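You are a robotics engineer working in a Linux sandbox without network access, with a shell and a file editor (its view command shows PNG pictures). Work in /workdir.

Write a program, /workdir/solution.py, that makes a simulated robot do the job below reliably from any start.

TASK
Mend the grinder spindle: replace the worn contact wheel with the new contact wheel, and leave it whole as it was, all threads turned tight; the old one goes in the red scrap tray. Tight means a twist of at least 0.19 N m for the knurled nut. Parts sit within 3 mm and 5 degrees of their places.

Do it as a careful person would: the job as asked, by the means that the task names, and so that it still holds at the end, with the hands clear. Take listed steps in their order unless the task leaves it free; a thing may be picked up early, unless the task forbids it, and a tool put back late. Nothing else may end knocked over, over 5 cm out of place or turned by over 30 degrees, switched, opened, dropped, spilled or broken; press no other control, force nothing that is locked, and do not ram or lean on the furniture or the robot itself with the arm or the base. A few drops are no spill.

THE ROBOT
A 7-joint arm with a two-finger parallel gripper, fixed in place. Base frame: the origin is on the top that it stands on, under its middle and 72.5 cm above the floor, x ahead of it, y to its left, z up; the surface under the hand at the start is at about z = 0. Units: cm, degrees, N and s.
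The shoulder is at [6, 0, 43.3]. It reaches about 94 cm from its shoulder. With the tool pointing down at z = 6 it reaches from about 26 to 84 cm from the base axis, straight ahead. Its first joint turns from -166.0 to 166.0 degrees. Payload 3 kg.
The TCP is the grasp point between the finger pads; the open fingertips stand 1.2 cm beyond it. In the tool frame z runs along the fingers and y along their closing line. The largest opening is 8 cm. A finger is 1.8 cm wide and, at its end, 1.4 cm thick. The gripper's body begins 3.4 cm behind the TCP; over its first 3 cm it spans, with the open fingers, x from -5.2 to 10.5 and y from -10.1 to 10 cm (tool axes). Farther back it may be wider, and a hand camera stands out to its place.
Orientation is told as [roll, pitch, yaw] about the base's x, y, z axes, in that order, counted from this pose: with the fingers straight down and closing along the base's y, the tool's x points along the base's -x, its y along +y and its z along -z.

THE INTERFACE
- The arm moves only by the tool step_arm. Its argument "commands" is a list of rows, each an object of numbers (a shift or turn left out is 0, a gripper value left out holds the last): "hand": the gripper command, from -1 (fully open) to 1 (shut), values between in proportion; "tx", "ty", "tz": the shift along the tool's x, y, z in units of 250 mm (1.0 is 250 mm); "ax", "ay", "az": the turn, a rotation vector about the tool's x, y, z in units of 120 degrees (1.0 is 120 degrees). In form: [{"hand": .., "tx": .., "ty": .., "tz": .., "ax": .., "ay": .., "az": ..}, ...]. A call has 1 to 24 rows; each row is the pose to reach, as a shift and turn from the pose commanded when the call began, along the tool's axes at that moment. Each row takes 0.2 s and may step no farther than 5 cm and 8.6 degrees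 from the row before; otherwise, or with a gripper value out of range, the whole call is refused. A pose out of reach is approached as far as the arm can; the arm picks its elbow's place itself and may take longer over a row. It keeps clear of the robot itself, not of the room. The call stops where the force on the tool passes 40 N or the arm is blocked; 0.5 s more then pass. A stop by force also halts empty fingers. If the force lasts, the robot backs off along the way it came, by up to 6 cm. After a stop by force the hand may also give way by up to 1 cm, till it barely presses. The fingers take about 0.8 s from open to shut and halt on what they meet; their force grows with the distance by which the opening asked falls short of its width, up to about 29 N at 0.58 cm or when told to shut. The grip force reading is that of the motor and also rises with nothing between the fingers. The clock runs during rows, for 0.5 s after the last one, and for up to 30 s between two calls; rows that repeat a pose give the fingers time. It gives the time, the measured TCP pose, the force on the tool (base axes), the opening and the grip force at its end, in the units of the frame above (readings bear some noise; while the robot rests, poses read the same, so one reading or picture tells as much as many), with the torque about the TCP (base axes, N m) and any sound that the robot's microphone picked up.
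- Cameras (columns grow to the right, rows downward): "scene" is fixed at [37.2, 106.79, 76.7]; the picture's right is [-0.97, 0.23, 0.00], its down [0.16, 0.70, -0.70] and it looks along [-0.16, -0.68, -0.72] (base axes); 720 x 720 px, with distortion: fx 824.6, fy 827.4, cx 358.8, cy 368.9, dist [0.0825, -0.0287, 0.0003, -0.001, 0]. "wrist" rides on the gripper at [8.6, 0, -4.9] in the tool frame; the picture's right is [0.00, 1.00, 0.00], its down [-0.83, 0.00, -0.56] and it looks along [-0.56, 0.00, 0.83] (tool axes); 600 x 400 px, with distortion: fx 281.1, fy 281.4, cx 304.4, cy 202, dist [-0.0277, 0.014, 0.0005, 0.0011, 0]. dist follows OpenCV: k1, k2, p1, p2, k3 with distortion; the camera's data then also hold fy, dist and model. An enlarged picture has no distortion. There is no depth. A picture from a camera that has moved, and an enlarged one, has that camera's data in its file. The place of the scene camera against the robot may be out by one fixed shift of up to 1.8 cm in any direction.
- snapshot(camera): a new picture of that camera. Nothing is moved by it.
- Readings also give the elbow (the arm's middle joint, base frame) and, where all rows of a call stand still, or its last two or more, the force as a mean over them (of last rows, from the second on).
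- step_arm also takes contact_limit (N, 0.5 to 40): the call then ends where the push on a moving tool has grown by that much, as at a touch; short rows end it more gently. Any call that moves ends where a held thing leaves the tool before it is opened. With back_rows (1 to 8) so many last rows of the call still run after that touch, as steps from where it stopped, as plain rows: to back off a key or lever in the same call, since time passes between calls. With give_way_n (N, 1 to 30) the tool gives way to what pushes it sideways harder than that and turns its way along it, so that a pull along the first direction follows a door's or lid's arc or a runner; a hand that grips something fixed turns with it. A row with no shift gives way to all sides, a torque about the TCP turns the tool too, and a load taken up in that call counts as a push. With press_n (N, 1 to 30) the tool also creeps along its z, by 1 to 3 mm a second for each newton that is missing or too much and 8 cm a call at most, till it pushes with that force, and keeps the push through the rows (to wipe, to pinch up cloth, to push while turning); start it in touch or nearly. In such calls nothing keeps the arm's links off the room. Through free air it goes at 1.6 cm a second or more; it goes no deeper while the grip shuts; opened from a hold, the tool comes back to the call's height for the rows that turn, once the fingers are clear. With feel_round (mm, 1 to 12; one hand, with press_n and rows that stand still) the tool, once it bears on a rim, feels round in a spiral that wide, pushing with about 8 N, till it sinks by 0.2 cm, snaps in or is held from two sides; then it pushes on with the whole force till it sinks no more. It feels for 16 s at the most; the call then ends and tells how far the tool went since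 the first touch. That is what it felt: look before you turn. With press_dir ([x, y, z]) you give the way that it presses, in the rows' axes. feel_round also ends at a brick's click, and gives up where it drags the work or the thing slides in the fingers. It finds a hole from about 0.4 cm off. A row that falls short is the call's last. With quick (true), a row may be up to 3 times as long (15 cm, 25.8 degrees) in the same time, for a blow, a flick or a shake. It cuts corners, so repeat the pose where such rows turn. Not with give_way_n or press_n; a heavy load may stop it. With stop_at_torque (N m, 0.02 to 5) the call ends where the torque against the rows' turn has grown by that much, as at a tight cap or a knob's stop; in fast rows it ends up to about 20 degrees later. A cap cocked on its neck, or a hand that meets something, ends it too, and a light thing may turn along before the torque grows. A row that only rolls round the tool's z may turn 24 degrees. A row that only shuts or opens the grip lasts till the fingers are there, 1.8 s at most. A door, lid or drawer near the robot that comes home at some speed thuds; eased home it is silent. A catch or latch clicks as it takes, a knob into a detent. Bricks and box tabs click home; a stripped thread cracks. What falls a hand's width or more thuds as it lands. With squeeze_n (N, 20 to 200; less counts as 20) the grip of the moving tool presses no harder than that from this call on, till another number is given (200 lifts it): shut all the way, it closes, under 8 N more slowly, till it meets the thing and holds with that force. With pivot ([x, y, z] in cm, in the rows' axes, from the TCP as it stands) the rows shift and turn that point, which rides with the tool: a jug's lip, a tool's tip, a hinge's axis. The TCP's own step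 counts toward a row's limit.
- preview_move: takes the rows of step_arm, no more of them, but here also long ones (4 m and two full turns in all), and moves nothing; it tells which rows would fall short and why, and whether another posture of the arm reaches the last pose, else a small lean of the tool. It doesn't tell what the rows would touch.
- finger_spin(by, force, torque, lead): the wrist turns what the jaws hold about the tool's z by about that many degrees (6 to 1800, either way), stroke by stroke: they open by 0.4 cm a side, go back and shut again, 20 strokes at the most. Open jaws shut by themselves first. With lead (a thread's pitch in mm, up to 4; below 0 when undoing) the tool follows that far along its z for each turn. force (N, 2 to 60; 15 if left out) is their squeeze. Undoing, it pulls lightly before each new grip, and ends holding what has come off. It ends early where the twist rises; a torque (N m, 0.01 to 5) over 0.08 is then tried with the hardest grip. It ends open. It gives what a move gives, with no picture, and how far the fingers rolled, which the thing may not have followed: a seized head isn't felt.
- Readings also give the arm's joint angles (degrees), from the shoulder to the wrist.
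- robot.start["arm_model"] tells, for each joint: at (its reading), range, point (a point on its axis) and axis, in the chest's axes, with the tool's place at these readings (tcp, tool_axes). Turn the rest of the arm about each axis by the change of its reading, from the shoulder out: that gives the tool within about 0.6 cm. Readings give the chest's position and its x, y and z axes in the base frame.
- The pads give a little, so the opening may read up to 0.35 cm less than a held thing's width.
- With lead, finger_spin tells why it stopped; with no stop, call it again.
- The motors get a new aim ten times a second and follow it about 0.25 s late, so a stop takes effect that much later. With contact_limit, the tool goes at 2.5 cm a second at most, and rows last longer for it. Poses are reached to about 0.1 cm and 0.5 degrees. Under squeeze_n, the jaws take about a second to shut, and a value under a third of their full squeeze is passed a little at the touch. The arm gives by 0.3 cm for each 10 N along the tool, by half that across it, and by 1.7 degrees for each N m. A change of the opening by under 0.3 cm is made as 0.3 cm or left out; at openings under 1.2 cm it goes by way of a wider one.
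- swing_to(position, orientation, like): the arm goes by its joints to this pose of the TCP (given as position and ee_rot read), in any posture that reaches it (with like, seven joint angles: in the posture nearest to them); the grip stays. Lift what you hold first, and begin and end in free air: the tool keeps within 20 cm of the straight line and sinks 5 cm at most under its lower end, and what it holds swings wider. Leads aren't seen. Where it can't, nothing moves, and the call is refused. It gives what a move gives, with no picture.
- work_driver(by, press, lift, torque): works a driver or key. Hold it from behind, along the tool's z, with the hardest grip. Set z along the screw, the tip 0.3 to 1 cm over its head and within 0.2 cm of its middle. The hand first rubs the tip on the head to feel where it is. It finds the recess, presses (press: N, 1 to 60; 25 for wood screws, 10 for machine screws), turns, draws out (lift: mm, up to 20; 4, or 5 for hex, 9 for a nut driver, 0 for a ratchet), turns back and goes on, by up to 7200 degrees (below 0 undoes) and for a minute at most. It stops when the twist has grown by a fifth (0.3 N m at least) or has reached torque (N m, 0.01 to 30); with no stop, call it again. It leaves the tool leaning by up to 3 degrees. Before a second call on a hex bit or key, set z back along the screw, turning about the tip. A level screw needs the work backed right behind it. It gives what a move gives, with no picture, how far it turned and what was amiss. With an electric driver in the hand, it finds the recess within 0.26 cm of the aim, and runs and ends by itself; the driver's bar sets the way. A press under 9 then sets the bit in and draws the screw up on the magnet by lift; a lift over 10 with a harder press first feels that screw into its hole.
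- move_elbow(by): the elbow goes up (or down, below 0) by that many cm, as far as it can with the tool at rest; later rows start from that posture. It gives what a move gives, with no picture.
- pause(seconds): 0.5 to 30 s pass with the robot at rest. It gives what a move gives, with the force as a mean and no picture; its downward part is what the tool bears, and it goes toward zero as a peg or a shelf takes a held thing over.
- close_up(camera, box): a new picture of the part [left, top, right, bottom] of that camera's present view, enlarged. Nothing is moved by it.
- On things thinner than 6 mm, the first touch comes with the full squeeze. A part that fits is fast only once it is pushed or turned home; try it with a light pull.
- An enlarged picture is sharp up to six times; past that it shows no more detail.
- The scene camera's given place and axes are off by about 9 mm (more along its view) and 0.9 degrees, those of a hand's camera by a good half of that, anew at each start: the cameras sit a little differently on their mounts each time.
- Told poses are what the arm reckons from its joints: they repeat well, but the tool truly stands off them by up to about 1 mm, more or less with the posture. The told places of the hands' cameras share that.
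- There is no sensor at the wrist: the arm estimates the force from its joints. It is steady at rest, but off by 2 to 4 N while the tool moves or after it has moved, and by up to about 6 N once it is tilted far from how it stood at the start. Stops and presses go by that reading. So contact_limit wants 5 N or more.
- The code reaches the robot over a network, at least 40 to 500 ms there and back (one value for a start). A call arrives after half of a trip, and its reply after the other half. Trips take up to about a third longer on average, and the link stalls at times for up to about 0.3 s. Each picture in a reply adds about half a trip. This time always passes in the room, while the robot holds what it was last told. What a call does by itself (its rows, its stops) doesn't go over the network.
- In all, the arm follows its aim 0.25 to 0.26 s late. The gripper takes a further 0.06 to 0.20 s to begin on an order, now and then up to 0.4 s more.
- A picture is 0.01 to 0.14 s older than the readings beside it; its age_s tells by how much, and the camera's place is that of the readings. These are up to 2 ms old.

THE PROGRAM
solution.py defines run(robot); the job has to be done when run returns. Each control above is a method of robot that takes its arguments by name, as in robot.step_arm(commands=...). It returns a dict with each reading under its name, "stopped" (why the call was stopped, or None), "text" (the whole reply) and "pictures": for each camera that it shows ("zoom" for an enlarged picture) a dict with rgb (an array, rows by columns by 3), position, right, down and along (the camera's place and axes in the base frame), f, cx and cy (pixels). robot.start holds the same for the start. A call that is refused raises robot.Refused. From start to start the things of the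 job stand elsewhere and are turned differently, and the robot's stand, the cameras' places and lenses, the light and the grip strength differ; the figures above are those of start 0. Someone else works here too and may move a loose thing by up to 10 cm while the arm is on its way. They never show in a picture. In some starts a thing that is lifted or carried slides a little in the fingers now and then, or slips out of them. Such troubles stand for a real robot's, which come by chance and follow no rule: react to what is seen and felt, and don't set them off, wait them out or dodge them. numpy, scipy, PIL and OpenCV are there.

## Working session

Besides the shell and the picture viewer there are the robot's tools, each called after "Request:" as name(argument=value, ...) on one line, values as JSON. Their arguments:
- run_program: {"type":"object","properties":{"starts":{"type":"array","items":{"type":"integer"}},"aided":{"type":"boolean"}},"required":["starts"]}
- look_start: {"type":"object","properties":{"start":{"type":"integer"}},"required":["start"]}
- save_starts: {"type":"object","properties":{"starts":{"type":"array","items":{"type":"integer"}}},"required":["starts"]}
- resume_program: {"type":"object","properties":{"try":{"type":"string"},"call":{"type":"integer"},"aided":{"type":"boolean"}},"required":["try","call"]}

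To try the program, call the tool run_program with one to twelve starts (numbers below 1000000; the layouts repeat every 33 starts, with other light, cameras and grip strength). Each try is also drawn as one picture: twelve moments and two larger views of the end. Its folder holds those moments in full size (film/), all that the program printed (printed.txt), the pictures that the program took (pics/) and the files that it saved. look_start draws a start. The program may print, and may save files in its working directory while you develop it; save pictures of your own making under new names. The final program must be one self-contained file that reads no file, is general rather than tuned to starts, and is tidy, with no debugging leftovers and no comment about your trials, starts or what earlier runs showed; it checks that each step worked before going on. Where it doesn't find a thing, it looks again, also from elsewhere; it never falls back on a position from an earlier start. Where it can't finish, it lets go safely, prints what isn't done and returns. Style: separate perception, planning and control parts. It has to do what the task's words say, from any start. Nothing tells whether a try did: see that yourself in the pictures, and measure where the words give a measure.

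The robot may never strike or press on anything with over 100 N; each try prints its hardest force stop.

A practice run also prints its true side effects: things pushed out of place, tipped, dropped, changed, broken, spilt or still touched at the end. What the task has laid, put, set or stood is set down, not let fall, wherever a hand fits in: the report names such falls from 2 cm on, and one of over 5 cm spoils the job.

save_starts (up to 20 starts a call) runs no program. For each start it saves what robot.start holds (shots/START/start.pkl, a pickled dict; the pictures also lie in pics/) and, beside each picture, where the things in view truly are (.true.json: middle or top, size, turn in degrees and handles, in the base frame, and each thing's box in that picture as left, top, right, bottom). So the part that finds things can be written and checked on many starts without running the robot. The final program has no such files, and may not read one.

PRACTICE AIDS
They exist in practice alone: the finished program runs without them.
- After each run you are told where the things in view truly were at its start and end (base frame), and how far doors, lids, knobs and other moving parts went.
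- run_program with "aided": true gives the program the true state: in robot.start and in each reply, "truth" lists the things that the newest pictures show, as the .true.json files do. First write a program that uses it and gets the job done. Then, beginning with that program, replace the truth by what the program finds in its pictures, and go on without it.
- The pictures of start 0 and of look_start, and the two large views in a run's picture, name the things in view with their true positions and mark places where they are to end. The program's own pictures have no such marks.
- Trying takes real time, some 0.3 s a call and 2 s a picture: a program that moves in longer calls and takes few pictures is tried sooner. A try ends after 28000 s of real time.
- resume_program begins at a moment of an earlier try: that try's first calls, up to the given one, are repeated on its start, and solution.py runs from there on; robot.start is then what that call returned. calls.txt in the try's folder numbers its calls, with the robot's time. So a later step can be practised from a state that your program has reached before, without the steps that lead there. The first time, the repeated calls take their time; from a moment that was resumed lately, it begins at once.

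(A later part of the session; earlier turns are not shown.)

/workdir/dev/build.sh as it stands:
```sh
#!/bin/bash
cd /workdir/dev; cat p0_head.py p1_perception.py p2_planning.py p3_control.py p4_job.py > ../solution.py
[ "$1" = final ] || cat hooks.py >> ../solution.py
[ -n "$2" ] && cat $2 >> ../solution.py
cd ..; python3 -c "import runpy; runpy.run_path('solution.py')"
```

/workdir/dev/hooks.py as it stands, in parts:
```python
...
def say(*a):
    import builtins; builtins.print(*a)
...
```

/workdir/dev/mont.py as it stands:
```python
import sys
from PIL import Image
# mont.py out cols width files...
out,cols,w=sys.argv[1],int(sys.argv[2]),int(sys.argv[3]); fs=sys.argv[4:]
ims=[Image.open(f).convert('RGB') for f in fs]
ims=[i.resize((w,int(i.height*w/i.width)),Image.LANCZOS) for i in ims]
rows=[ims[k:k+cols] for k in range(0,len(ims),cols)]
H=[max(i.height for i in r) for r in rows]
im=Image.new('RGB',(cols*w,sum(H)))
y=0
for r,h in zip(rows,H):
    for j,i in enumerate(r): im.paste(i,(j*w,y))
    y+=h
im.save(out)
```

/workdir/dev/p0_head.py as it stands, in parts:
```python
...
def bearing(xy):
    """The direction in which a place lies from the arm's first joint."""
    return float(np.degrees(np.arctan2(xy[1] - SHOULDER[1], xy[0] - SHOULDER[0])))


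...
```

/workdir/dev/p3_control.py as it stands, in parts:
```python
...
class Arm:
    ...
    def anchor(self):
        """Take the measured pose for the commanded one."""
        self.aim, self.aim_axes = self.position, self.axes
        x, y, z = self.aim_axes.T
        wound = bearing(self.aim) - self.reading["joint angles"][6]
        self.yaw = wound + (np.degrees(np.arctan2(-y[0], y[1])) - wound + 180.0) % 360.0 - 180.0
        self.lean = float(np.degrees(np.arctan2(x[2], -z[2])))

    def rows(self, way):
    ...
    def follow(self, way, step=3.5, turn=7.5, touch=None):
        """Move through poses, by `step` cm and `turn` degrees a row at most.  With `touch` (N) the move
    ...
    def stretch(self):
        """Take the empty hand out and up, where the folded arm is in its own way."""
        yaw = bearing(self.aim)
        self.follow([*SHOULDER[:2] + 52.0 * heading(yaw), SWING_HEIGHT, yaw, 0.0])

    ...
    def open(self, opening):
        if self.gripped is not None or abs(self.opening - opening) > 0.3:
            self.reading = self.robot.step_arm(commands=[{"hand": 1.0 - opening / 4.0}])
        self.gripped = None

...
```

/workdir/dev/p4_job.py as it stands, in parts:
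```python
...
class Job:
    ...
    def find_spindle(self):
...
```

Request:
run_program(starts=[34,90,57,60,99,106,132,172,178,202,117,67])

```text
start 34: the program ran to its end; ended at 12 s after 7 calls; force stops 0; side effects: none; picture: runs/054_start34/film.png
truly, at the start (base frame, cm): new contact wheel middle [3.4, 36.9, 2.0], turned -129.0 degrees; clamp flange middle [20.3, 43.3, 8.0], turned -135.0 degrees; spacer sleeve middle [20.3, 43.3, 9.3], turned -135.0 degrees; knurled nut middle [20.3, 43.3, 10.9], turned -135.0 degrees; thread cap middle [20.3, 43.3, 13.1], turned -135.0 degrees; worn contact wheel middle [20.3, 43.3, 5.4], turned -135.0 degrees; red scrap tray top [43.7, 62.4, 0.4], turned -135.0 degrees
truly, at the end (base frame, cm): new contact wheel middle [3.4, 36.9, 2.0], turned -129.0 degrees; clamp flange middle [20.3, 43.3, 8.0], turned -135.0 degrees; spacer sleeve middle [20.3, 43.3, 9.3], turned -135.0 degrees; knurled nut middle [20.3, 43.3, 10.9], turned -135.0 degrees; thread cap middle [20.3, 43.3, 13.1], turned -135.0 degrees; worn contact wheel middle [20.3, 43.3, 5.4], turned -135.0 degrees; red scrap tray top [43.7, 62.4, 0.4], turned -135.0 degrees
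start [-8.91 32.38 33.09  0.    0.  ] [53.2, -51.1, 63.6, 156.6, 51.0, 63.9, 76.5]
FAILED the arm did not get there (out of reach)
   [step_arm 3.9 [-4.81, 33.78, 33.95] F[-1.6, 0.0, -0.7] w8.0 roll None  ["out of reach, approached as far as the arm can: row 3 (row 3: the arm would meet the robot's body; short by 2.8 cm and 7.0 degrees)"]]
   [step_arm 10.0 [1.46, 46.78, 37.86] F[-1.0, 1.1, -0.5] w8.0 roll None  ["out of reach, approached as far as the arm can: row 5 (row 5: the arm would meet the robot's body; short by 2.4 cm and 4.0 degrees)"]]
   [step_arm 11.8 [1.45, 46.78, 37.86] F[-1.1, 1.1, -0.6] w8.0 roll None  ["out of reach, approached as far as the arm can: row 1 (row 1: the arm would meet the robot's body; short by 1.6 cm and 3.0 degrees)"]]

start 90: the program ran to its end; ended at 39 s after 29 calls; force stops 0; side effects: none; picture: runs/054_start90/film.png
truly, at the start (base frame, cm): new contact wheel middle [5.9, 33.9, 2.0], turned -129.0 degrees; clamp flange middle [20.3, 43.3, 8.0], turned -135.0 degrees; spacer sleeve middle [20.3, 43.3, 9.3], turned -135.0 degrees; knurled nut middle [20.3, 43.3, 10.9], turned -135.0 degrees; thread cap middle [20.3, 43.3, 13.1], turned -135.0 degrees; worn contact wheel middle [20.3, 43.3, 5.4], turned -135.0 degrees; red scrap tray top [43.7, 62.4, 0.4], turned -135.0 degrees
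truly, at the end (base frame, cm): new contact wheel middle [5.9, 33.9, 2.0], turned -129.0 degrees; clamp flange middle [20.3, 43.3, 8.0], turned -135.0 degrees; spacer sleeve middle [20.3, 43.3, 9.3], turned -135.0 degrees; knurled nut middle [20.3, 43.3, 10.9], turned -135.0 degrees; thread cap middle [20.3, 43.3, 13.1], turned -135.0 degrees; worn contact wheel middle [20.3, 43.3, 5.4], turned -135.0 degrees; red scrap tray top [43.7, 62.4, 0.4], turned -135.0 degrees; leaflet middle [42.7, 25.6, 13.3], turned -133.0 degrees; red scrap tray middle [43.7, 62.4, 1.5], turned -135.0 degrees
start [-2.7  40.98 34.41  0.    0.1 ] [52.5, -22.7, 49.9, 148.3, 23.0, 49.1, 84.6]
ok [20.34 43.26] {'new contact wheel': array([ 5.84, 33.76]), 'tray': array([42.59, 61.26])} [45.2, 15.1, 23.5, 144.7, -16.1, 22.5, 11.4] mount [-0.08  0.19  0.41] [ 0.05 -0.38 -0.25]
calib rot [-0.08  0.19  0.41] shift [ 0.05 -0.38 -0.25] foot [20.34 43.26 -0.08] agree 0.94 n 4

start 57: the program ran to its end; ended at 28 s after 22 calls; force stops 0; side effects: none; picture: runs/054_start57/film.png
truly, at the start (base frame, cm): new contact wheel middle [5.9, 33.9, 2.0], turned -129.0 degrees; clamp flange middle [20.3, 43.3, 8.0], turned -135.0 degrees; spacer sleeve middle [20.3, 43.3, 9.3], turned -135.0 degrees; knurled nut middle [20.3, 43.3, 10.9], turned -135.0 degrees; thread cap middle [20.3, 43.3, 13.1], turned -135.0 degrees; worn contact wheel middle [20.3, 43.3, 5.4], turned -135.0 degrees; red scrap tray top [43.7, 62.4, 0.4], turned -135.0 degrees
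truly, at the end (base frame, cm): new contact wheel middle [5.9, 33.9, 2.0], turned -129.0 degrees; clamp flange middle [20.3, 43.3, 8.0], turned -135.0 degrees; spacer sleeve middle [20.3, 43.3, 9.3], turned -135.0 degrees; knurled nut middle [20.3, 43.3, 10.9], turned -135.0 degrees; thread cap middle [20.3, 43.3, 13.1], turned -135.0 degrees; worn contact wheel middle [20.3, 43.3, 5.4], turned -135.0 degrees; red scrap tray top [43.7, 62.4, 0.4], turned -135.0 degrees; leaflet middle [42.7, 25.6, 13.3], turned -133.0 degrees; red scrap tray middle [43.7, 62.4, 1.5], turned -135.0 degrees
start [-8.71 54.16 35.51  0.1   0.1 ] [125.3, 7.5, -20.6, 121.4, 3.5, 51.5, 102.6]
ok [20.33 43.39] {'new contact wheel': array([ 5.83, 33.89]), 'tray': array([42.08, 60.39])} [101.7, 15.8, -27.5, 144.5, 18.6, 22.7, -13.1] mount [-0.02  0.25 -0.28] [ 0.3  -0.23 -1.61]
calib rot [-0.02  0.25 -0.28] shift [ 0.3  -0.23 -1.61] foot [20.33 43.39 -0.01] agree 0.95 n 4

start 60: the program ran to its end; ended at 28 s after 20 calls; force stops 0; side effects: none; picture: runs/054_start60/film.png
truly, at the start (base frame, cm): new contact wheel middle [11.1, -28.0, 2.0], turned 57.0 degrees; clamp flange middle [11.2, -45.0, 8.0], turned 90.0 degrees; spacer sleeve middle [11.2, -45.0, 9.3], turned 90.0 degrees; knurled nut middle [11.2, -45.0, 10.9], turned 90.0 degrees; thread cap middle [11.2, -45.0, 13.1], turned 90.0 degrees; worn contact wheel middle [11.2, -45.0, 5.4], turned 90.0 degrees; red scrap tray top [8.2, -75.0, 0.4], turned 90.0 degrees; leaflet middle [-17.3, -56.9, 13.3], turned 104.0 degrees
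truly, at the end (base frame, cm): new contact wheel middle [11.1, -28.0, 2.0], turned 57.0 degrees; clamp flange middle [11.2, -45.0, 8.0], turned 90.0 degrees; spacer sleeve middle [11.2, -45.0, 9.3], turned 90.0 degrees; knurled nut middle [11.2, -45.0, 10.9], turned 90.0 degrees; thread cap middle [11.2, -45.0, 13.1], turned 90.0 degrees; worn contact wheel middle [11.2, -45.0, 5.4], turned 90.0 degrees; red scrap tray top [8.2, -75.0, 0.4], turned 90.0 degrees; leaflet middle [-17.3, -56.9, 13.3], turned 104.0 degrees; red scrap tray middle [8.2, -75.0, 1.5], turned 90.0 degrees
start [-28.77 -44.54  40.23  -0.1    0.  ] [-124.5, 4.5, -3.5, 117.3, 0.3, 58.2, -128.1]
ok [ 11.16 -44.98] {'new contact wheel': array([ 11.16, -27.98]), 'tray': array([  8.41, -73.23])} [-102.3, 13.6, 17.0, 146.4, -10.8, 21.0, 7.4] mount [ 0.33  0.01 -0.33] [-0.12  0.18  0.31]
calib rot [ 0.33  0.01 -0.33] shift [-0.12  0.18  0.31] foot [ 11.16 -44.98  -0.04] agree 0.97 n 4

start 99: the program ran to its end; ended at 29 s after 23 calls; force stops 0; side effects: none; picture: runs/054_start99/film.png
truly, at the start (base frame, cm): new contact wheel middle [2.1, 33.2, 2.0], turned -125.0 degrees; clamp flange middle [20.3, 43.3, 8.0], turned -135.0 degrees; spacer sleeve middle [20.3, 43.3, 9.3], turned -135.0 degrees; knurled nut middle [20.3, 43.3, 10.9], turned -135.0 degrees; thread cap middle [20.3, 43.3, 13.1], turned -135.0 degrees; worn contact wheel middle [20.3, 43.3, 5.4], turned -135.0 degrees; red scrap tray top [43.7, 62.4, 0.4], turned -135.0 degrees
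truly, at the end (base frame, cm): new contact wheel middle [2.1, 33.2, 2.0], turned -125.0 degrees; clamp flange middle [20.3, 43.3, 8.0], turned -135.0 degrees; spacer sleeve middle [20.3, 43.3, 9.3], turned -135.0 degrees; knurled nut middle [20.3, 43.3, 10.9], turned -135.0 degrees; thread cap middle [20.3, 43.3, 13.1], turned -135.0 degrees; worn contact wheel middle [20.3, 43.3, 5.4], turned -135.0 degrees; red scrap tray top [43.7, 62.4, 0.4], turned -135.0 degrees; leaflet middle [41.7, 29.8, 13.3], turned -138.0 degrees; red scrap tray middle [43.7, 62.4, 1.5], turned -135.0 degrees
start [-11.54  41.64  39.02   0.1   -0.  ] [96.6, -14.1, 15.8, 140.0, 4.8, 53.7, 109.1]
ok [20.29 43.23] {'new contact wheel': array([ 2.29, 33.23]), 'tray': array([42.79, 61.23])} [84.7, 13.5, -11.4, 146.1, 7.0, 20.6, -4.6] mount [-0.04 -0.02  0.14] [-0.33  0.04 -0.3 ]
calib rot [-0.04 -0.02  0.14] shift [-0.33  0.04 -0.3 ] foot [20.29 43.23 -0.14] agree 0.94 n 4

start 106: the program ran to its end; ended at 34 s after 28 calls; force stops 0; side effects: none; picture: runs/054_start106/film.png
truly, at the start (base frame, cm): new contact wheel middle [19.1, -18.5, 2.0], turned 75.0 degrees; clamp flange middle [11.2, -35.0, 8.0], turned 90.0 degrees; spacer sleeve middle [11.2, -35.0, 9.3], turned 90.0 degrees; knurled nut middle [11.2, -35.0, 10.9], turned 90.0 degrees; thread cap middle [11.2, -35.0, 13.1], turned 90.0 degrees; worn contact wheel middle [11.2, -35.0, 5.4], turned 90.0 degrees; red scrap tray top [8.2, -65.0, 0.4], turned 90.0 degrees; leaflet middle [-19.3, -42.8, 13.3], turned 88.0 degrees
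truly, at the end (base frame, cm): new contact wheel middle [19.1, -18.5, 2.0], turned 75.0 degrees; clamp flange middle [11.2, -35.0, 8.0], turned 90.0 degrees; spacer sleeve middle [11.2, -35.0, 9.3], turned 90.0 degrees; knurled nut middle [11.2, -35.0, 10.9], turned 90.0 degrees; thread cap middle [11.2, -35.0, 13.1], turned 90.0 degrees; worn contact wheel middle [11.2, -35.0, 5.4], turned 90.0 degrees; red scrap tray top [8.2, -65.0, 0.4], turned 90.0 degrees; leaflet middle [-19.3, -42.8, 13.3], turned 88.0 degrees; red scrap tray middle [8.2, -65.0, 1.5], turned 90.0 degrees
start [-21.95 -37.41  40.61   0.     0.1 ] [-123.9, -12.1, -2.8, 136.0, -0.8, 56.1, -126.2]
ok [ 11.19 -35.  ] {'new contact wheel': array([ 18.69, -18.5 ]), 'tray': array([  8.44, -63.75])} [-100.2, 1.6, 17.7, 165.5, -2.2, 12.8, 1.3] mount [-0.41  0.13 -0.43] [ 0.04  0.51 -1.04]
calib rot [-0.41  0.13 -0.43] shift [ 0.04  0.51 -1.04] foot [ 11.19 -35.    -0.07] agree 0.91 n 4

start 132: the program ran to its end; ended at 31 s after 26 calls; force stops 0; side effects: none; picture: runs/054_start132/film.png
truly, at the start (base frame, cm): new contact wheel middle [2.1, 33.2, 2.0], turned -125.0 degrees; clamp flange middle [20.3, 43.3, 8.0], turned -135.0 degrees; spacer sleeve middle [20.3, 43.3, 9.3], turned -135.0 degrees; knurled nut middle [20.3, 43.3, 10.9], turned -135.0 degrees; thread cap middle [20.3, 43.3, 13.1], turned -135.0 degrees; worn contact wheel middle [20.3, 43.3, 5.4], turned -135.0 degrees; red scrap tray top [43.7, 62.4, 0.4], turned -135.0 degrees
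truly, at the end (base frame, cm): new contact wheel middle [2.1, 33.2, 2.0], turned -125.0 degrees; clamp flange middle [20.3, 43.3, 8.0], turned -135.0 degrees; spacer sleeve middle [20.3, 43.3, 9.3], turned -135.0 degrees; knurled nut middle [20.3, 43.3, 10.9], turned -135.0 degrees; thread cap middle [20.3, 43.3, 13.1], turned -135.0 degrees; worn contact wheel middle [20.3, 43.3, 5.4], turned -135.0 degrees; red scrap tray top [43.7, 62.4, 0.4], turned -135.0 degrees; leaflet middle [41.7, 29.8, 13.3], turned -138.0 degrees; red scrap tray middle [43.7, 62.4, 1.5], turned -135.0 degrees
start [-8.71 54.25 34.08  0.    0.1 ] [126.1, 9.0, -21.5, 121.9, 4.4, 49.7, 102.0]
ok [20.32 43.33] {'new contact wheel': array([ 1.82, 33.33]), 'tray': array([42.57, 61.33])} [102.1, 15.3, -27.1, 145.2, 18.9, 21.8, -13.6] mount [ 0.1  -0.06 -0.06] [-0.12  0.03 -0.38]
calib rot [ 0.1  -0.06 -0.06] shift [-0.12  0.03 -0.38] foot [20.32 43.33 -0.03] agree 0.91 n 4

start 172: the program ran to its end; ended at 29 s after 23 calls; force stops 0; side effects: none; picture: runs/054_start172/film.png
truly, at the start (base frame, cm): new contact wheel middle [19.1, -18.5, 2.0], turned 75.0 degrees; clamp flange middle [11.2, -35.0, 8.0], turned 90.0 degrees; spacer sleeve middle [11.2, -35.0, 9.3], turned 90.0 degrees; knurled nut middle [11.2, -35.0, 10.9], turned 90.0 degrees; thread cap middle [11.2, -35.0, 13.1], turned 90.0 degrees; worn contact wheel middle [11.2, -35.0, 5.4], turned 90.0 degrees; red scrap tray top [8.2, -65.0, 0.4], turned 90.0 degrees; leaflet middle [-19.3, -42.8, 13.3], turned 88.0 degrees
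truly, at the end (base frame, cm): new contact wheel middle [19.1, -18.5, 2.0], turned 75.0 degrees; clamp flange middle [11.2, -35.0, 8.0], turned 90.0 degrees; spacer sleeve middle [11.2, -35.0, 9.3], turned 90.0 degrees; knurled nut middle [11.2, -35.0, 10.9], turned 90.0 degrees; thread cap middle [11.2, -35.0, 13.1], turned 90.0 degrees; worn contact wheel middle [11.2, -35.0, 5.4], turned 90.0 degrees; red scrap tray top [8.2, -65.0, 0.4], turned 90.0 degrees; leaflet middle [-19.3, -42.8, 13.3], turned 88.0 degrees; red scrap tray middle [8.2, -65.0, 1.5], turned 90.0 degrees
start [-26.29 -44.44  35.93   0.     0.  ] [-124.7, 4.9, -1.3, 123.6, 0.2, 51.4, -126.2]
ok [ 11.24 -34.94] {'new contact wheel': array([ 19.24, -18.44]), 'tray': array([  8.24, -63.44])} [-87.5, 1.2, 7.2, 165.8, -1.1, 12.8, 0.7] mount [-0.66 -0.9  -0.06] [-0.33  0.36 -0.04]
calib rot [-0.66 -0.9  -0.06] shift [-0.33  0.36 -0.04] foot [ 11.24 -34.94  -0.04] agree 0.92 n 4

start 178: the program ran to its end; ended at 32 s after 23 calls; force stops 0; side effects: none; picture: runs/054_start178/film.png
truly, at the start (base frame, cm): new contact wheel middle [5.5, 33.5, 2.0], turned -139.0 degrees; clamp flange middle [20.3, 43.3, 8.0], turned -135.0 degrees; spacer sleeve middle [20.3, 43.3, 9.3], turned -135.0 degrees; knurled nut middle [20.3, 43.3, 10.9], turned -135.0 degrees; thread cap middle [20.3, 43.3, 13.1], turned -135.0 degrees; worn contact wheel middle [20.3, 43.3, 5.4], turned -135.0 degrees; red scrap tray top [43.7, 62.4, 0.4], turned -135.0 degrees; leaflet middle [44.3, 25.5, 13.3], turned -140.0 degrees
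truly, at the end (base frame, cm): new contact wheel middle [5.5, 33.5, 2.0], turned -139.0 degrees; clamp flange middle [20.3, 43.3, 8.0], turned -135.0 degrees; spacer sleeve middle [20.3, 43.3, 9.3], turned -135.0 degrees; knurled nut middle [20.3, 43.3, 10.9], turned -135.0 degrees; thread cap middle [20.3, 43.3, 13.1], turned -135.0 degrees; worn contact wheel middle [20.3, 43.3, 5.4], turned -135.0 degrees; red scrap tray top [43.7, 62.4, 0.4], turned -135.0 degrees; leaflet middle [44.3, 25.5, 13.3], turned -140.0 degrees; red scrap tray middle [43.7, 62.4, 1.5], turned -135.0 degrees
start [20.77 33.92 33.31  0.    0.  ] [65.0, -22.7, 1.5, 158.3, 0.9, 44.5, 65.8]
ok [20.34 43.25] {'new contact wheel': array([ 5.34, 33.25]), 'tray': array([41.84, 60.25])} [75.7, 13.5, -3.8, 145.5, 2.2, 21.3, -1.7] mount [-0.01  0.2   0.06] [-0.04 -0.05  0.5 ]
calib rot [-0.01  0.2   0.06] shift [-0.04 -0.05  0.5 ] foot [20.34 43.25 -0.04] agree 0.96 n 4

start 202: the program ran to its end; ended at 33 s after 24 calls; force stops 0; side effects: none; picture: runs/054_start202/film.png
truly, at the start (base frame, cm): new contact wheel middle [16.3, 22.4, 2.0], turned -104.0 degrees; clamp flange middle [27.4, 36.2, 8.0], turned -135.0 degrees; spacer sleeve middle [27.4, 36.2, 9.3], turned -135.0 degrees; knurled nut middle [27.4, 36.2, 10.9], turned -135.0 degrees; thread cap middle [27.4, 36.2, 13.1], turned -135.0 degrees; worn contact wheel middle [27.4, 36.2, 5.4], turned -135.0 degrees; red scrap tray top [50.7, 55.3, 0.4], turned -135.0 degrees; leaflet middle [53.7, 19.9, 13.3], turned -138.0 degrees
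truly, at the end (base frame, cm): new contact wheel middle [16.3, 22.4, 2.0], turned -104.0 degrees; clamp flange middle [27.4, 36.2, 8.0], turned -135.0 degrees; spacer sleeve middle [27.4, 36.2, 9.3], turned -135.0 degrees; knurled nut middle [27.4, 36.2, 10.9], turned -135.0 degrees; thread cap middle [27.4, 36.2, 13.1], turned -135.0 degrees; worn contact wheel middle [27.4, 36.2, 5.4], turned -135.0 degrees; red scrap tray top [50.7, 55.3, 0.4], turned -135.0 degrees; leaflet middle [53.7, 19.9, 13.3], turned -138.0 degrees; red scrap tray middle [50.7, 55.3, 1.5], turned -135.0 degrees
start [27.2  30.08 32.42  0.1   0.  ] [52.4, -21.9, 2.6, 159.1, 1.4, 42.8, 53.7]
ok [27.43 36.2 ] {'new contact wheel': array([16.43, 22.2 ]), 'tray': array([49.68, 54.2 ])} [61.7, 10.1, -1.8, 151.2, 0.9, 18.7, -0.5] mount [0.8  0.19 0.25] [-0.35 -0.09 -0.31]
calib rot [0.8  0.19 0.25] shift [-0.35 -0.09 -0.31] foot [27.43 36.2  -0.05] agree 0.94 n 4

start 117: the program ran to its end; ended at 39 s after 25 calls; force stops 0; side effects: none; picture: runs/054_start117/film.png
truly, at the start (base frame, cm): new contact wheel middle [28.2, -8.6, 2.0], turned 92.0 degrees; clamp flange middle [21.2, -25.0, 8.0], turned 90.0 degrees; spacer sleeve middle [21.2, -25.0, 9.3], turned 90.0 degrees; knurled nut middle [21.2, -25.0, 10.9], turned 90.0 degrees; thread cap middle [21.2, -25.0, 13.1], turned 90.0 degrees; worn contact wheel middle [21.2, -25.0, 5.4], turned 90.0 degrees; red scrap tray top [18.2, -55.0, 0.4], turned 90.0 degrees
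truly, at the end (base frame, cm): new contact wheel middle [28.2, -8.6, 2.0], turned 92.0 degrees; clamp flange middle [21.2, -25.0, 8.0], turned 90.0 degrees; spacer sleeve middle [21.2, -25.0, 9.3], turned 90.0 degrees; knurled nut middle [21.2, -25.0, 10.9], turned 90.0 degrees; thread cap middle [21.2, -25.0, 13.1], turned 90.0 degrees; worn contact wheel middle [21.2, -25.0, 5.4], turned 90.0 degrees; red scrap tray top [18.2, -55.0, 0.4], turned 90.0 degrees; leaflet middle [-5.9, -39.5, 13.3], turned 91.0 degrees; red scrap tray middle [18.2, -55.0, 1.5], turned 90.0 degrees
start [ 49.34 -12.64  33.95   0.     0.  ] [22.1, -11.3, -38.4, 143.5, -9.8, 45.9, -9.0]
ok [ 21.21 -25.04] {'new contact wheel': array([28.21, -8.54]), 'tray': array([ 18.21, -54.04])} [0.0, -2.2, -60.5, 169.0, -8.9, 12.3, 6.0] mount [-0.06  0.14 -0.25] [-0.52 -0.24  0.21]
calib rot [-0.06  0.14 -0.25] shift [-0.52 -0.24  0.21] foot [ 21.21 -25.04  -0.04] agree 0.94 n 4

start 67: the program ran to its end; ended at 33 s after 27 calls; force stops 0; side effects: none; picture: runs/054_start67/film.png
truly, at the start (base frame, cm): new contact wheel middle [3.4, 36.9, 2.0], turned -129.0 degrees; clamp flange middle [20.3, 43.3, 8.0], turned -135.0 degrees; spacer sleeve middle [20.3, 43.3, 9.3], turned -135.0 degrees; knurled nut middle [20.3, 43.3, 10.9], turned -135.0 degrees; thread cap middle [20.3, 43.3, 13.1], turned -135.0 degrees; worn contact wheel middle [20.3, 43.3, 5.4], turned -135.0 degrees; red scrap tray top [43.7, 62.4, 0.4], turned -135.0 degrees
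truly, at the end (base frame, cm): new contact wheel middle [3.4, 36.9, 2.0], turned -129.0 degrees; clamp flange middle [20.3, 43.3, 8.0], turned -135.0 degrees; spacer sleeve middle [20.3, 43.3, 9.3], turned -135.0 degrees; knurled nut middle [20.3, 43.3, 10.9], turned -135.0 degrees; thread cap middle [20.3, 43.3, 13.1], turned -135.0 degrees; worn contact wheel middle [20.3, 43.3, 5.4], turned -135.0 degrees; red scrap tray top [43.7, 62.4, 0.4], turned -135.0 degrees; leaflet middle [35.2, 20.0, 13.3], turned -126.0 degrees; red scrap tray middle [43.7, 62.4, 1.5], turned -135.0 degrees
start [-0.82 46.39 41.83  0.1  -0.1 ] [48.6, -18.7, 47.1, 134.2, 15.7, 59.8, 86.1]
ok [20.34 43.31] {'new contact wheel': array([ 3.34, 36.81]), 'tray': array([42.59, 61.31])} [44.5, 15.4, 24.3, 144.4, -17.1, 22.4, 12.4] mount [ 0.49 -0.11 -0.23] [ 0.09 -0.19  0.58]
calib rot [ 0.49 -0.11 -0.23] shift [ 0.09 -0.19  0.58] foot [20.34 43.31 -0.03] agree 0.9 n 4
```

```bash
cd /workdir; cat > dev/x_post.py <<'E'
def run(robot):
    job = Job(robot); arm = job.arm
    b = bearing(arm.aim)
    if b > 100:
        arm.stretch()
        for yaw, lean in ((b, 0), (b - 90, 0), (b - 120, 0), (b - 120, 40), (b-120, 70)):
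            say(arm.follow([*arm.aim, yaw, lean]), arm.pose, arm.reading['joint angles']); robot.snapshot(camera='wrist')
    else:
        for pose in ((55, 10, 45, 20, 0), (55, 10, 45, 120, 0), (50, 10, 50, 130, 40), (50, 10, 50, 130, 70)):
            say(arm.follow(pose), arm.pose, arm.reading['joint angles']); robot.snapshot(camera='wrist')
    robot.snapshot(camera='scene')
E
dev/build.sh dev x_post.py
```

```text
(no output)
```

Request:
run_program(starts=[34,0,133])

```text
start 34: the program ran to its end; ended at 17 s after 12 calls; force stops 0; side effects: none; picture: runs/055_start34/film.png
truly, at the start (base frame, cm): new contact wheel middle [3.4, 36.9, 2.0], turned -129.0 degrees; clamp flange middle [20.3, 43.3, 8.0], turned -135.0 degrees; spacer sleeve middle [20.3, 43.3, 9.3], turned -135.0 degrees; knurled nut middle [20.3, 43.3, 10.9], turned -135.0 degrees; thread cap middle [20.3, 43.3, 13.1], turned -135.0 degrees; worn contact wheel middle [20.3, 43.3, 5.4], turned -135.0 degrees; red scrap tray top [43.7, 62.4, 0.4], turned -135.0 degrees
truly, at the end (base frame, cm): new contact wheel middle [3.4, 36.9, 2.0], turned -129.0 degrees; clamp flange middle [20.3, 43.3, 8.0], turned -135.0 degrees; spacer sleeve middle [20.3, 43.3, 9.3], turned -135.0 degrees; knurled nut middle [20.3, 43.3, 10.9], turned -135.0 degrees; thread cap middle [20.3, 43.3, 13.1], turned -135.0 degrees; worn contact wheel middle [20.3, 43.3, 5.4], turned -135.0 degrees; red scrap tray top [43.7, 62.4, 0.4], turned -135.0 degrees
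True [-15.75  47.23  40.   114.72   0.  ] [17.0, -62.2, 77.4, 121.5, 59.8, 85.4, -40.8]
True [-15.75  47.23  40.    24.72   0.  ] [13.5, -74.2, 73.8, 120.6, 68.2, 95.3, 44.9]
True [-15.75  47.23  40.    -5.28   0.  ] [12.7, -77.2, 72.8, 120.5, 70.0, 97.7, 73.9]
False [-15.71  47.22  40.03  -5.34  22.7 ] [8.7, -80.3, 70.0, 128.3, 91.0, 108.8, 67.6]
False [-15.73  47.26  40.02  -5.45  29.1 ] [3.7, -90.3, 67.3, 130.8, 103.0, 121.3, 67.9]

start 0: the program ran to its end; ended at 7 s after 9 calls; force stops 4, the hardest at 53 N; side effects: none; picture: runs/055_start0/film.png
truly, at the start (base frame, cm): new contact wheel middle [2.1, 33.2, 2.0], turned -125.0 degrees; clamp flange middle [20.3, 43.3, 8.0], turned -135.0 degrees; spacer sleeve middle [20.3, 43.3, 9.3], turned -135.0 degrees; knurled nut middle [20.3, 43.3, 10.9], turned -135.0 degrees; thread cap middle [20.3, 43.3, 13.1], turned -135.0 degrees; worn contact wheel middle [20.3, 43.3, 5.4], turned -135.0 degrees; red scrap tray top [43.7, 62.4, 0.4], turned -135.0 degrees; leaflet middle [41.7, 29.8, 13.3], turned -138.0 degrees
truly, at the end (base frame, cm): new contact wheel middle [2.1, 33.2, 2.0], turned -125.0 degrees; clamp flange middle [20.3, 43.3, 8.0], turned -135.0 degrees; spacer sleeve middle [20.3, 43.3, 9.3], turned -135.0 degrees; knurled nut middle [20.3, 43.3, 10.9], turned -135.0 degrees; thread cap middle [20.3, 43.3, 13.1], turned -135.0 degrees; worn contact wheel middle [20.3, 43.3, 5.4], turned -135.0 degrees; red scrap tray top [43.7, 62.4, 0.4], turned -135.0 degrees; leaflet middle [41.7, 29.8, 13.3], turned -138.0 degrees
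False [47.25 14.48 42.61  1.17 -1.9 ] [18.4, -19.5, 1.3, 140.6, -1.2, 57.4, 19.2]
False [47.16 14.57 42.64  4.79 -1.8 ] [19.1, -19.7, 0.6, 140.8, -0.6, 57.2, 15.2]
False [46.71 14.65 42.69  8.99 -1.1 ] [19.7, -20.1, 0.4, 140.9, -0.9, 58.2, 11.6]
False [46.22 14.65 42.77 12.51  0.8 ] [20.3, -19.9, -0.1, 140.1, -0.7, 60.7, 8.1]

start 133: the program ran to its end; ended at 6 s after 9 calls; force stops 4, the hardest at 54 N; side effects: none; picture: runs/055_start133/film.png
truly, at the start (base frame, cm): new contact wheel middle [3.4, 36.9, 2.0], turned -129.0 degrees; clamp flange middle [20.3, 43.3, 8.0], turned -135.0 degrees; spacer sleeve middle [20.3, 43.3, 9.3], turned -135.0 degrees; knurled nut middle [20.3, 43.3, 10.9], turned -135.0 degrees; thread cap middle [20.3, 43.3, 13.1], turned -135.0 degrees; worn contact wheel middle [20.3, 43.3, 5.4], turned -135.0 degrees; red scrap tray top [43.7, 62.4, 0.4], turned -135.0 degrees; leaflet middle [35.2, 20.0, 13.3], turned -126.0 degrees
truly, at the end (base frame, cm): new contact wheel middle [3.4, 36.9, 2.0], turned -129.0 degrees; clamp flange middle [20.3, 43.3, 8.0], turned -135.0 degrees; spacer sleeve middle [20.3, 43.3, 9.3], turned -135.0 degrees; knurled nut middle [20.3, 43.3, 10.9], turned -135.0 degrees; thread cap middle [20.3, 43.3, 13.1], turned -135.0 degrees; worn contact wheel middle [20.3, 43.3, 5.4], turned -135.0 degrees; red scrap tray top [43.7, 62.4, 0.4], turned -135.0 degrees; leaflet middle [35.2, 20.0, 13.3], turned -126.0 degrees
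False [50.23 18.66 42.08 14.06 -1.2 ] [32.5, -11.3, -8.6, 133.0, -4.7, 57.5, 12.5]
False [49.88 18.65 42.02 19.24 -2.6 ] [32.8, -12.8, -9.0, 135.0, -4.2, 55.3, 7.1]
False [49.21 18.18 42.5  30.74  1.2 ] [33.7, -12.7, -9.8, 133.3, -4.6, 60.3, -4.2]
False [48.91 18.08 42.64 34.56  3.4 ] [34.1, -12.1, -10.2, 132.0, -4.1, 63.1, -8.4]
```

```bash
cd /workdir; ls runs/055_start34/pics runs/055_start0/pics; python3 dev/mont.py /tmp/a.png 3 600 $(ls runs/055_start34/pics/*wrist.png | tail -5) $(ls runs/055_start34/pics/*scene.png | tail -1) $(ls runs/055_start0/pics/*wrist.png | tail -2) $(ls runs/055_start0/pics/*scene.png | tail -1)
```

```text
runs/055_start0/pics:
000_scene.json
000_scene.png
000_wrist.json
000_wrist.png
002_wrist.json
002_wrist.png
004_wrist.json
004_wrist.png
006_wrist.json
006_wrist.png
009_wrist.json
009_wrist.png
010_scene.json
010_scene.png

runs/055_start34/pics:
000_scene.json
000_scene.png
000_wrist.json
000_wrist.png
004_wrist.json
004_wrist.png
006_wrist.json
006_wrist.png
009_wrist.json
009_wrist.png
011_wrist.json
011_wrist.png
013_wrist.json
013_wrist.png
014_scene.json
014_scene.png
```

View /tmp/a.png

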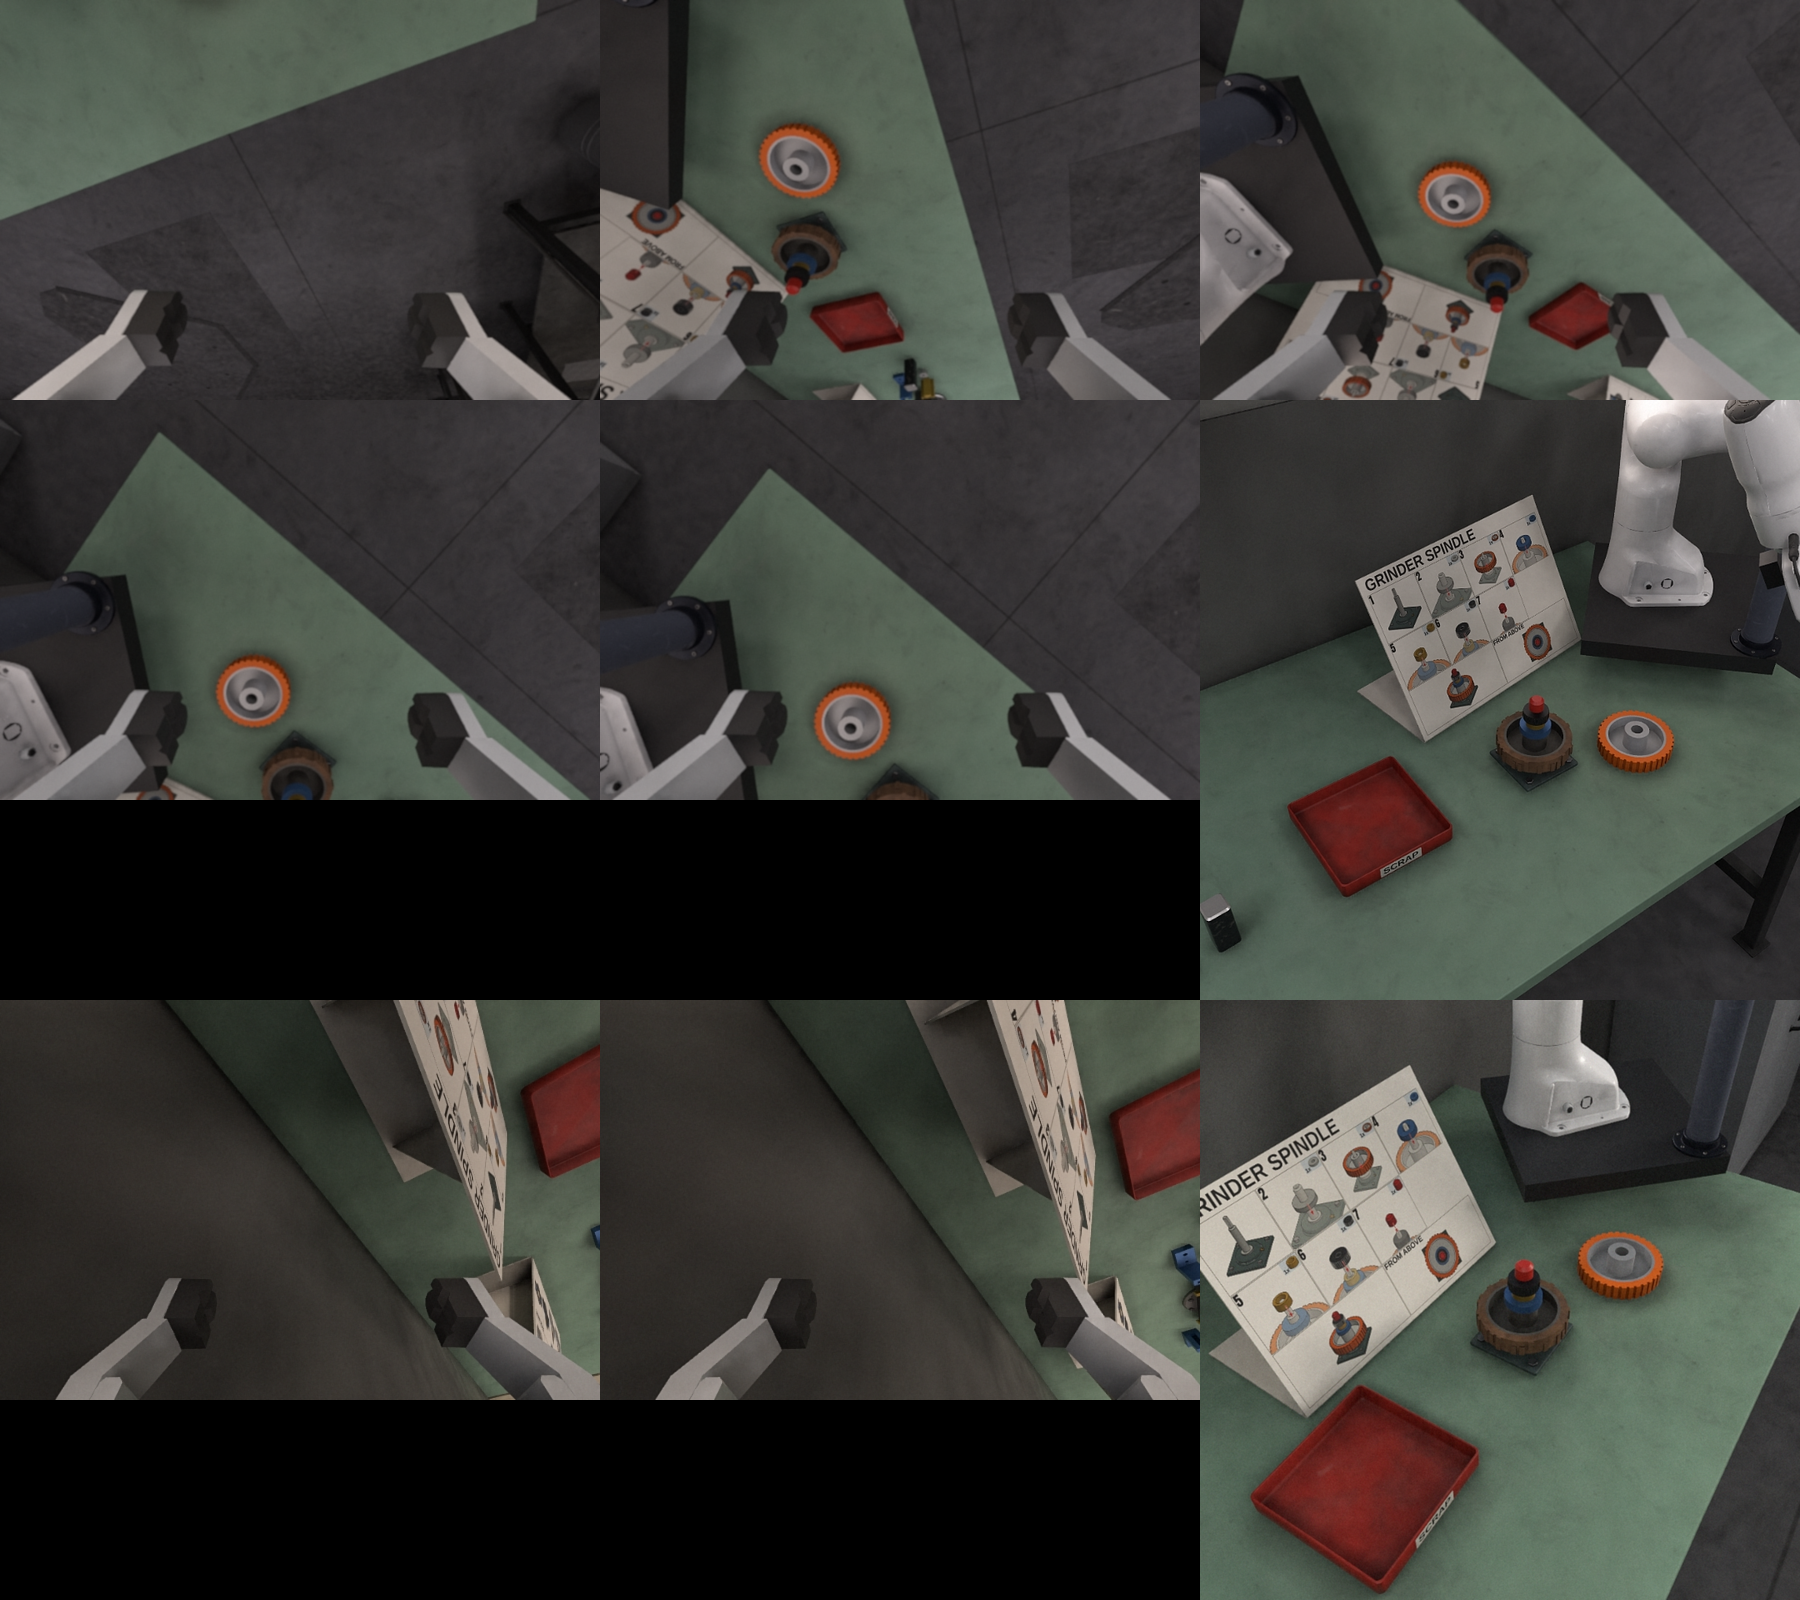

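```bash
cd /workdir; cat > dev/x_start.py <<'E'
def run(robot):
    job = Job(robot); arm = job.arm
    say('start', arm.pose, arm.reading['joint angles'], arm.reading['elbow'])
    b = bearing(arm.aim)
    def pv(name, way):
        way = np.vstack([arm.pose, way]); way = np.vstack([np.linspace(a, c, 9)[1:] for a, c in zip(way, way[1:])])
        say(name, robot.preview_move(commands=arm.rows(way))['text'][:400].replace('\n', ' | '))
    for k in range(2):
        try:
            arm.reading = robot.move_elbow(by=15.0); arm.anchor()
            say(arm.reading['text'].replace('\n', ' | '))
        except robot.Refused as e:
            say('refused', e)
    xy, view, scene = job.find_spindle()
    say('after', arm.pose, arm.reading['joint angles'], arm.reading['elbow'])
    say(''.join(l for l in open('log.txt') if l.startswith(('calib', '   [')) ))
E
dev/build.sh dev x_start.py
```

```text
(no output)
```

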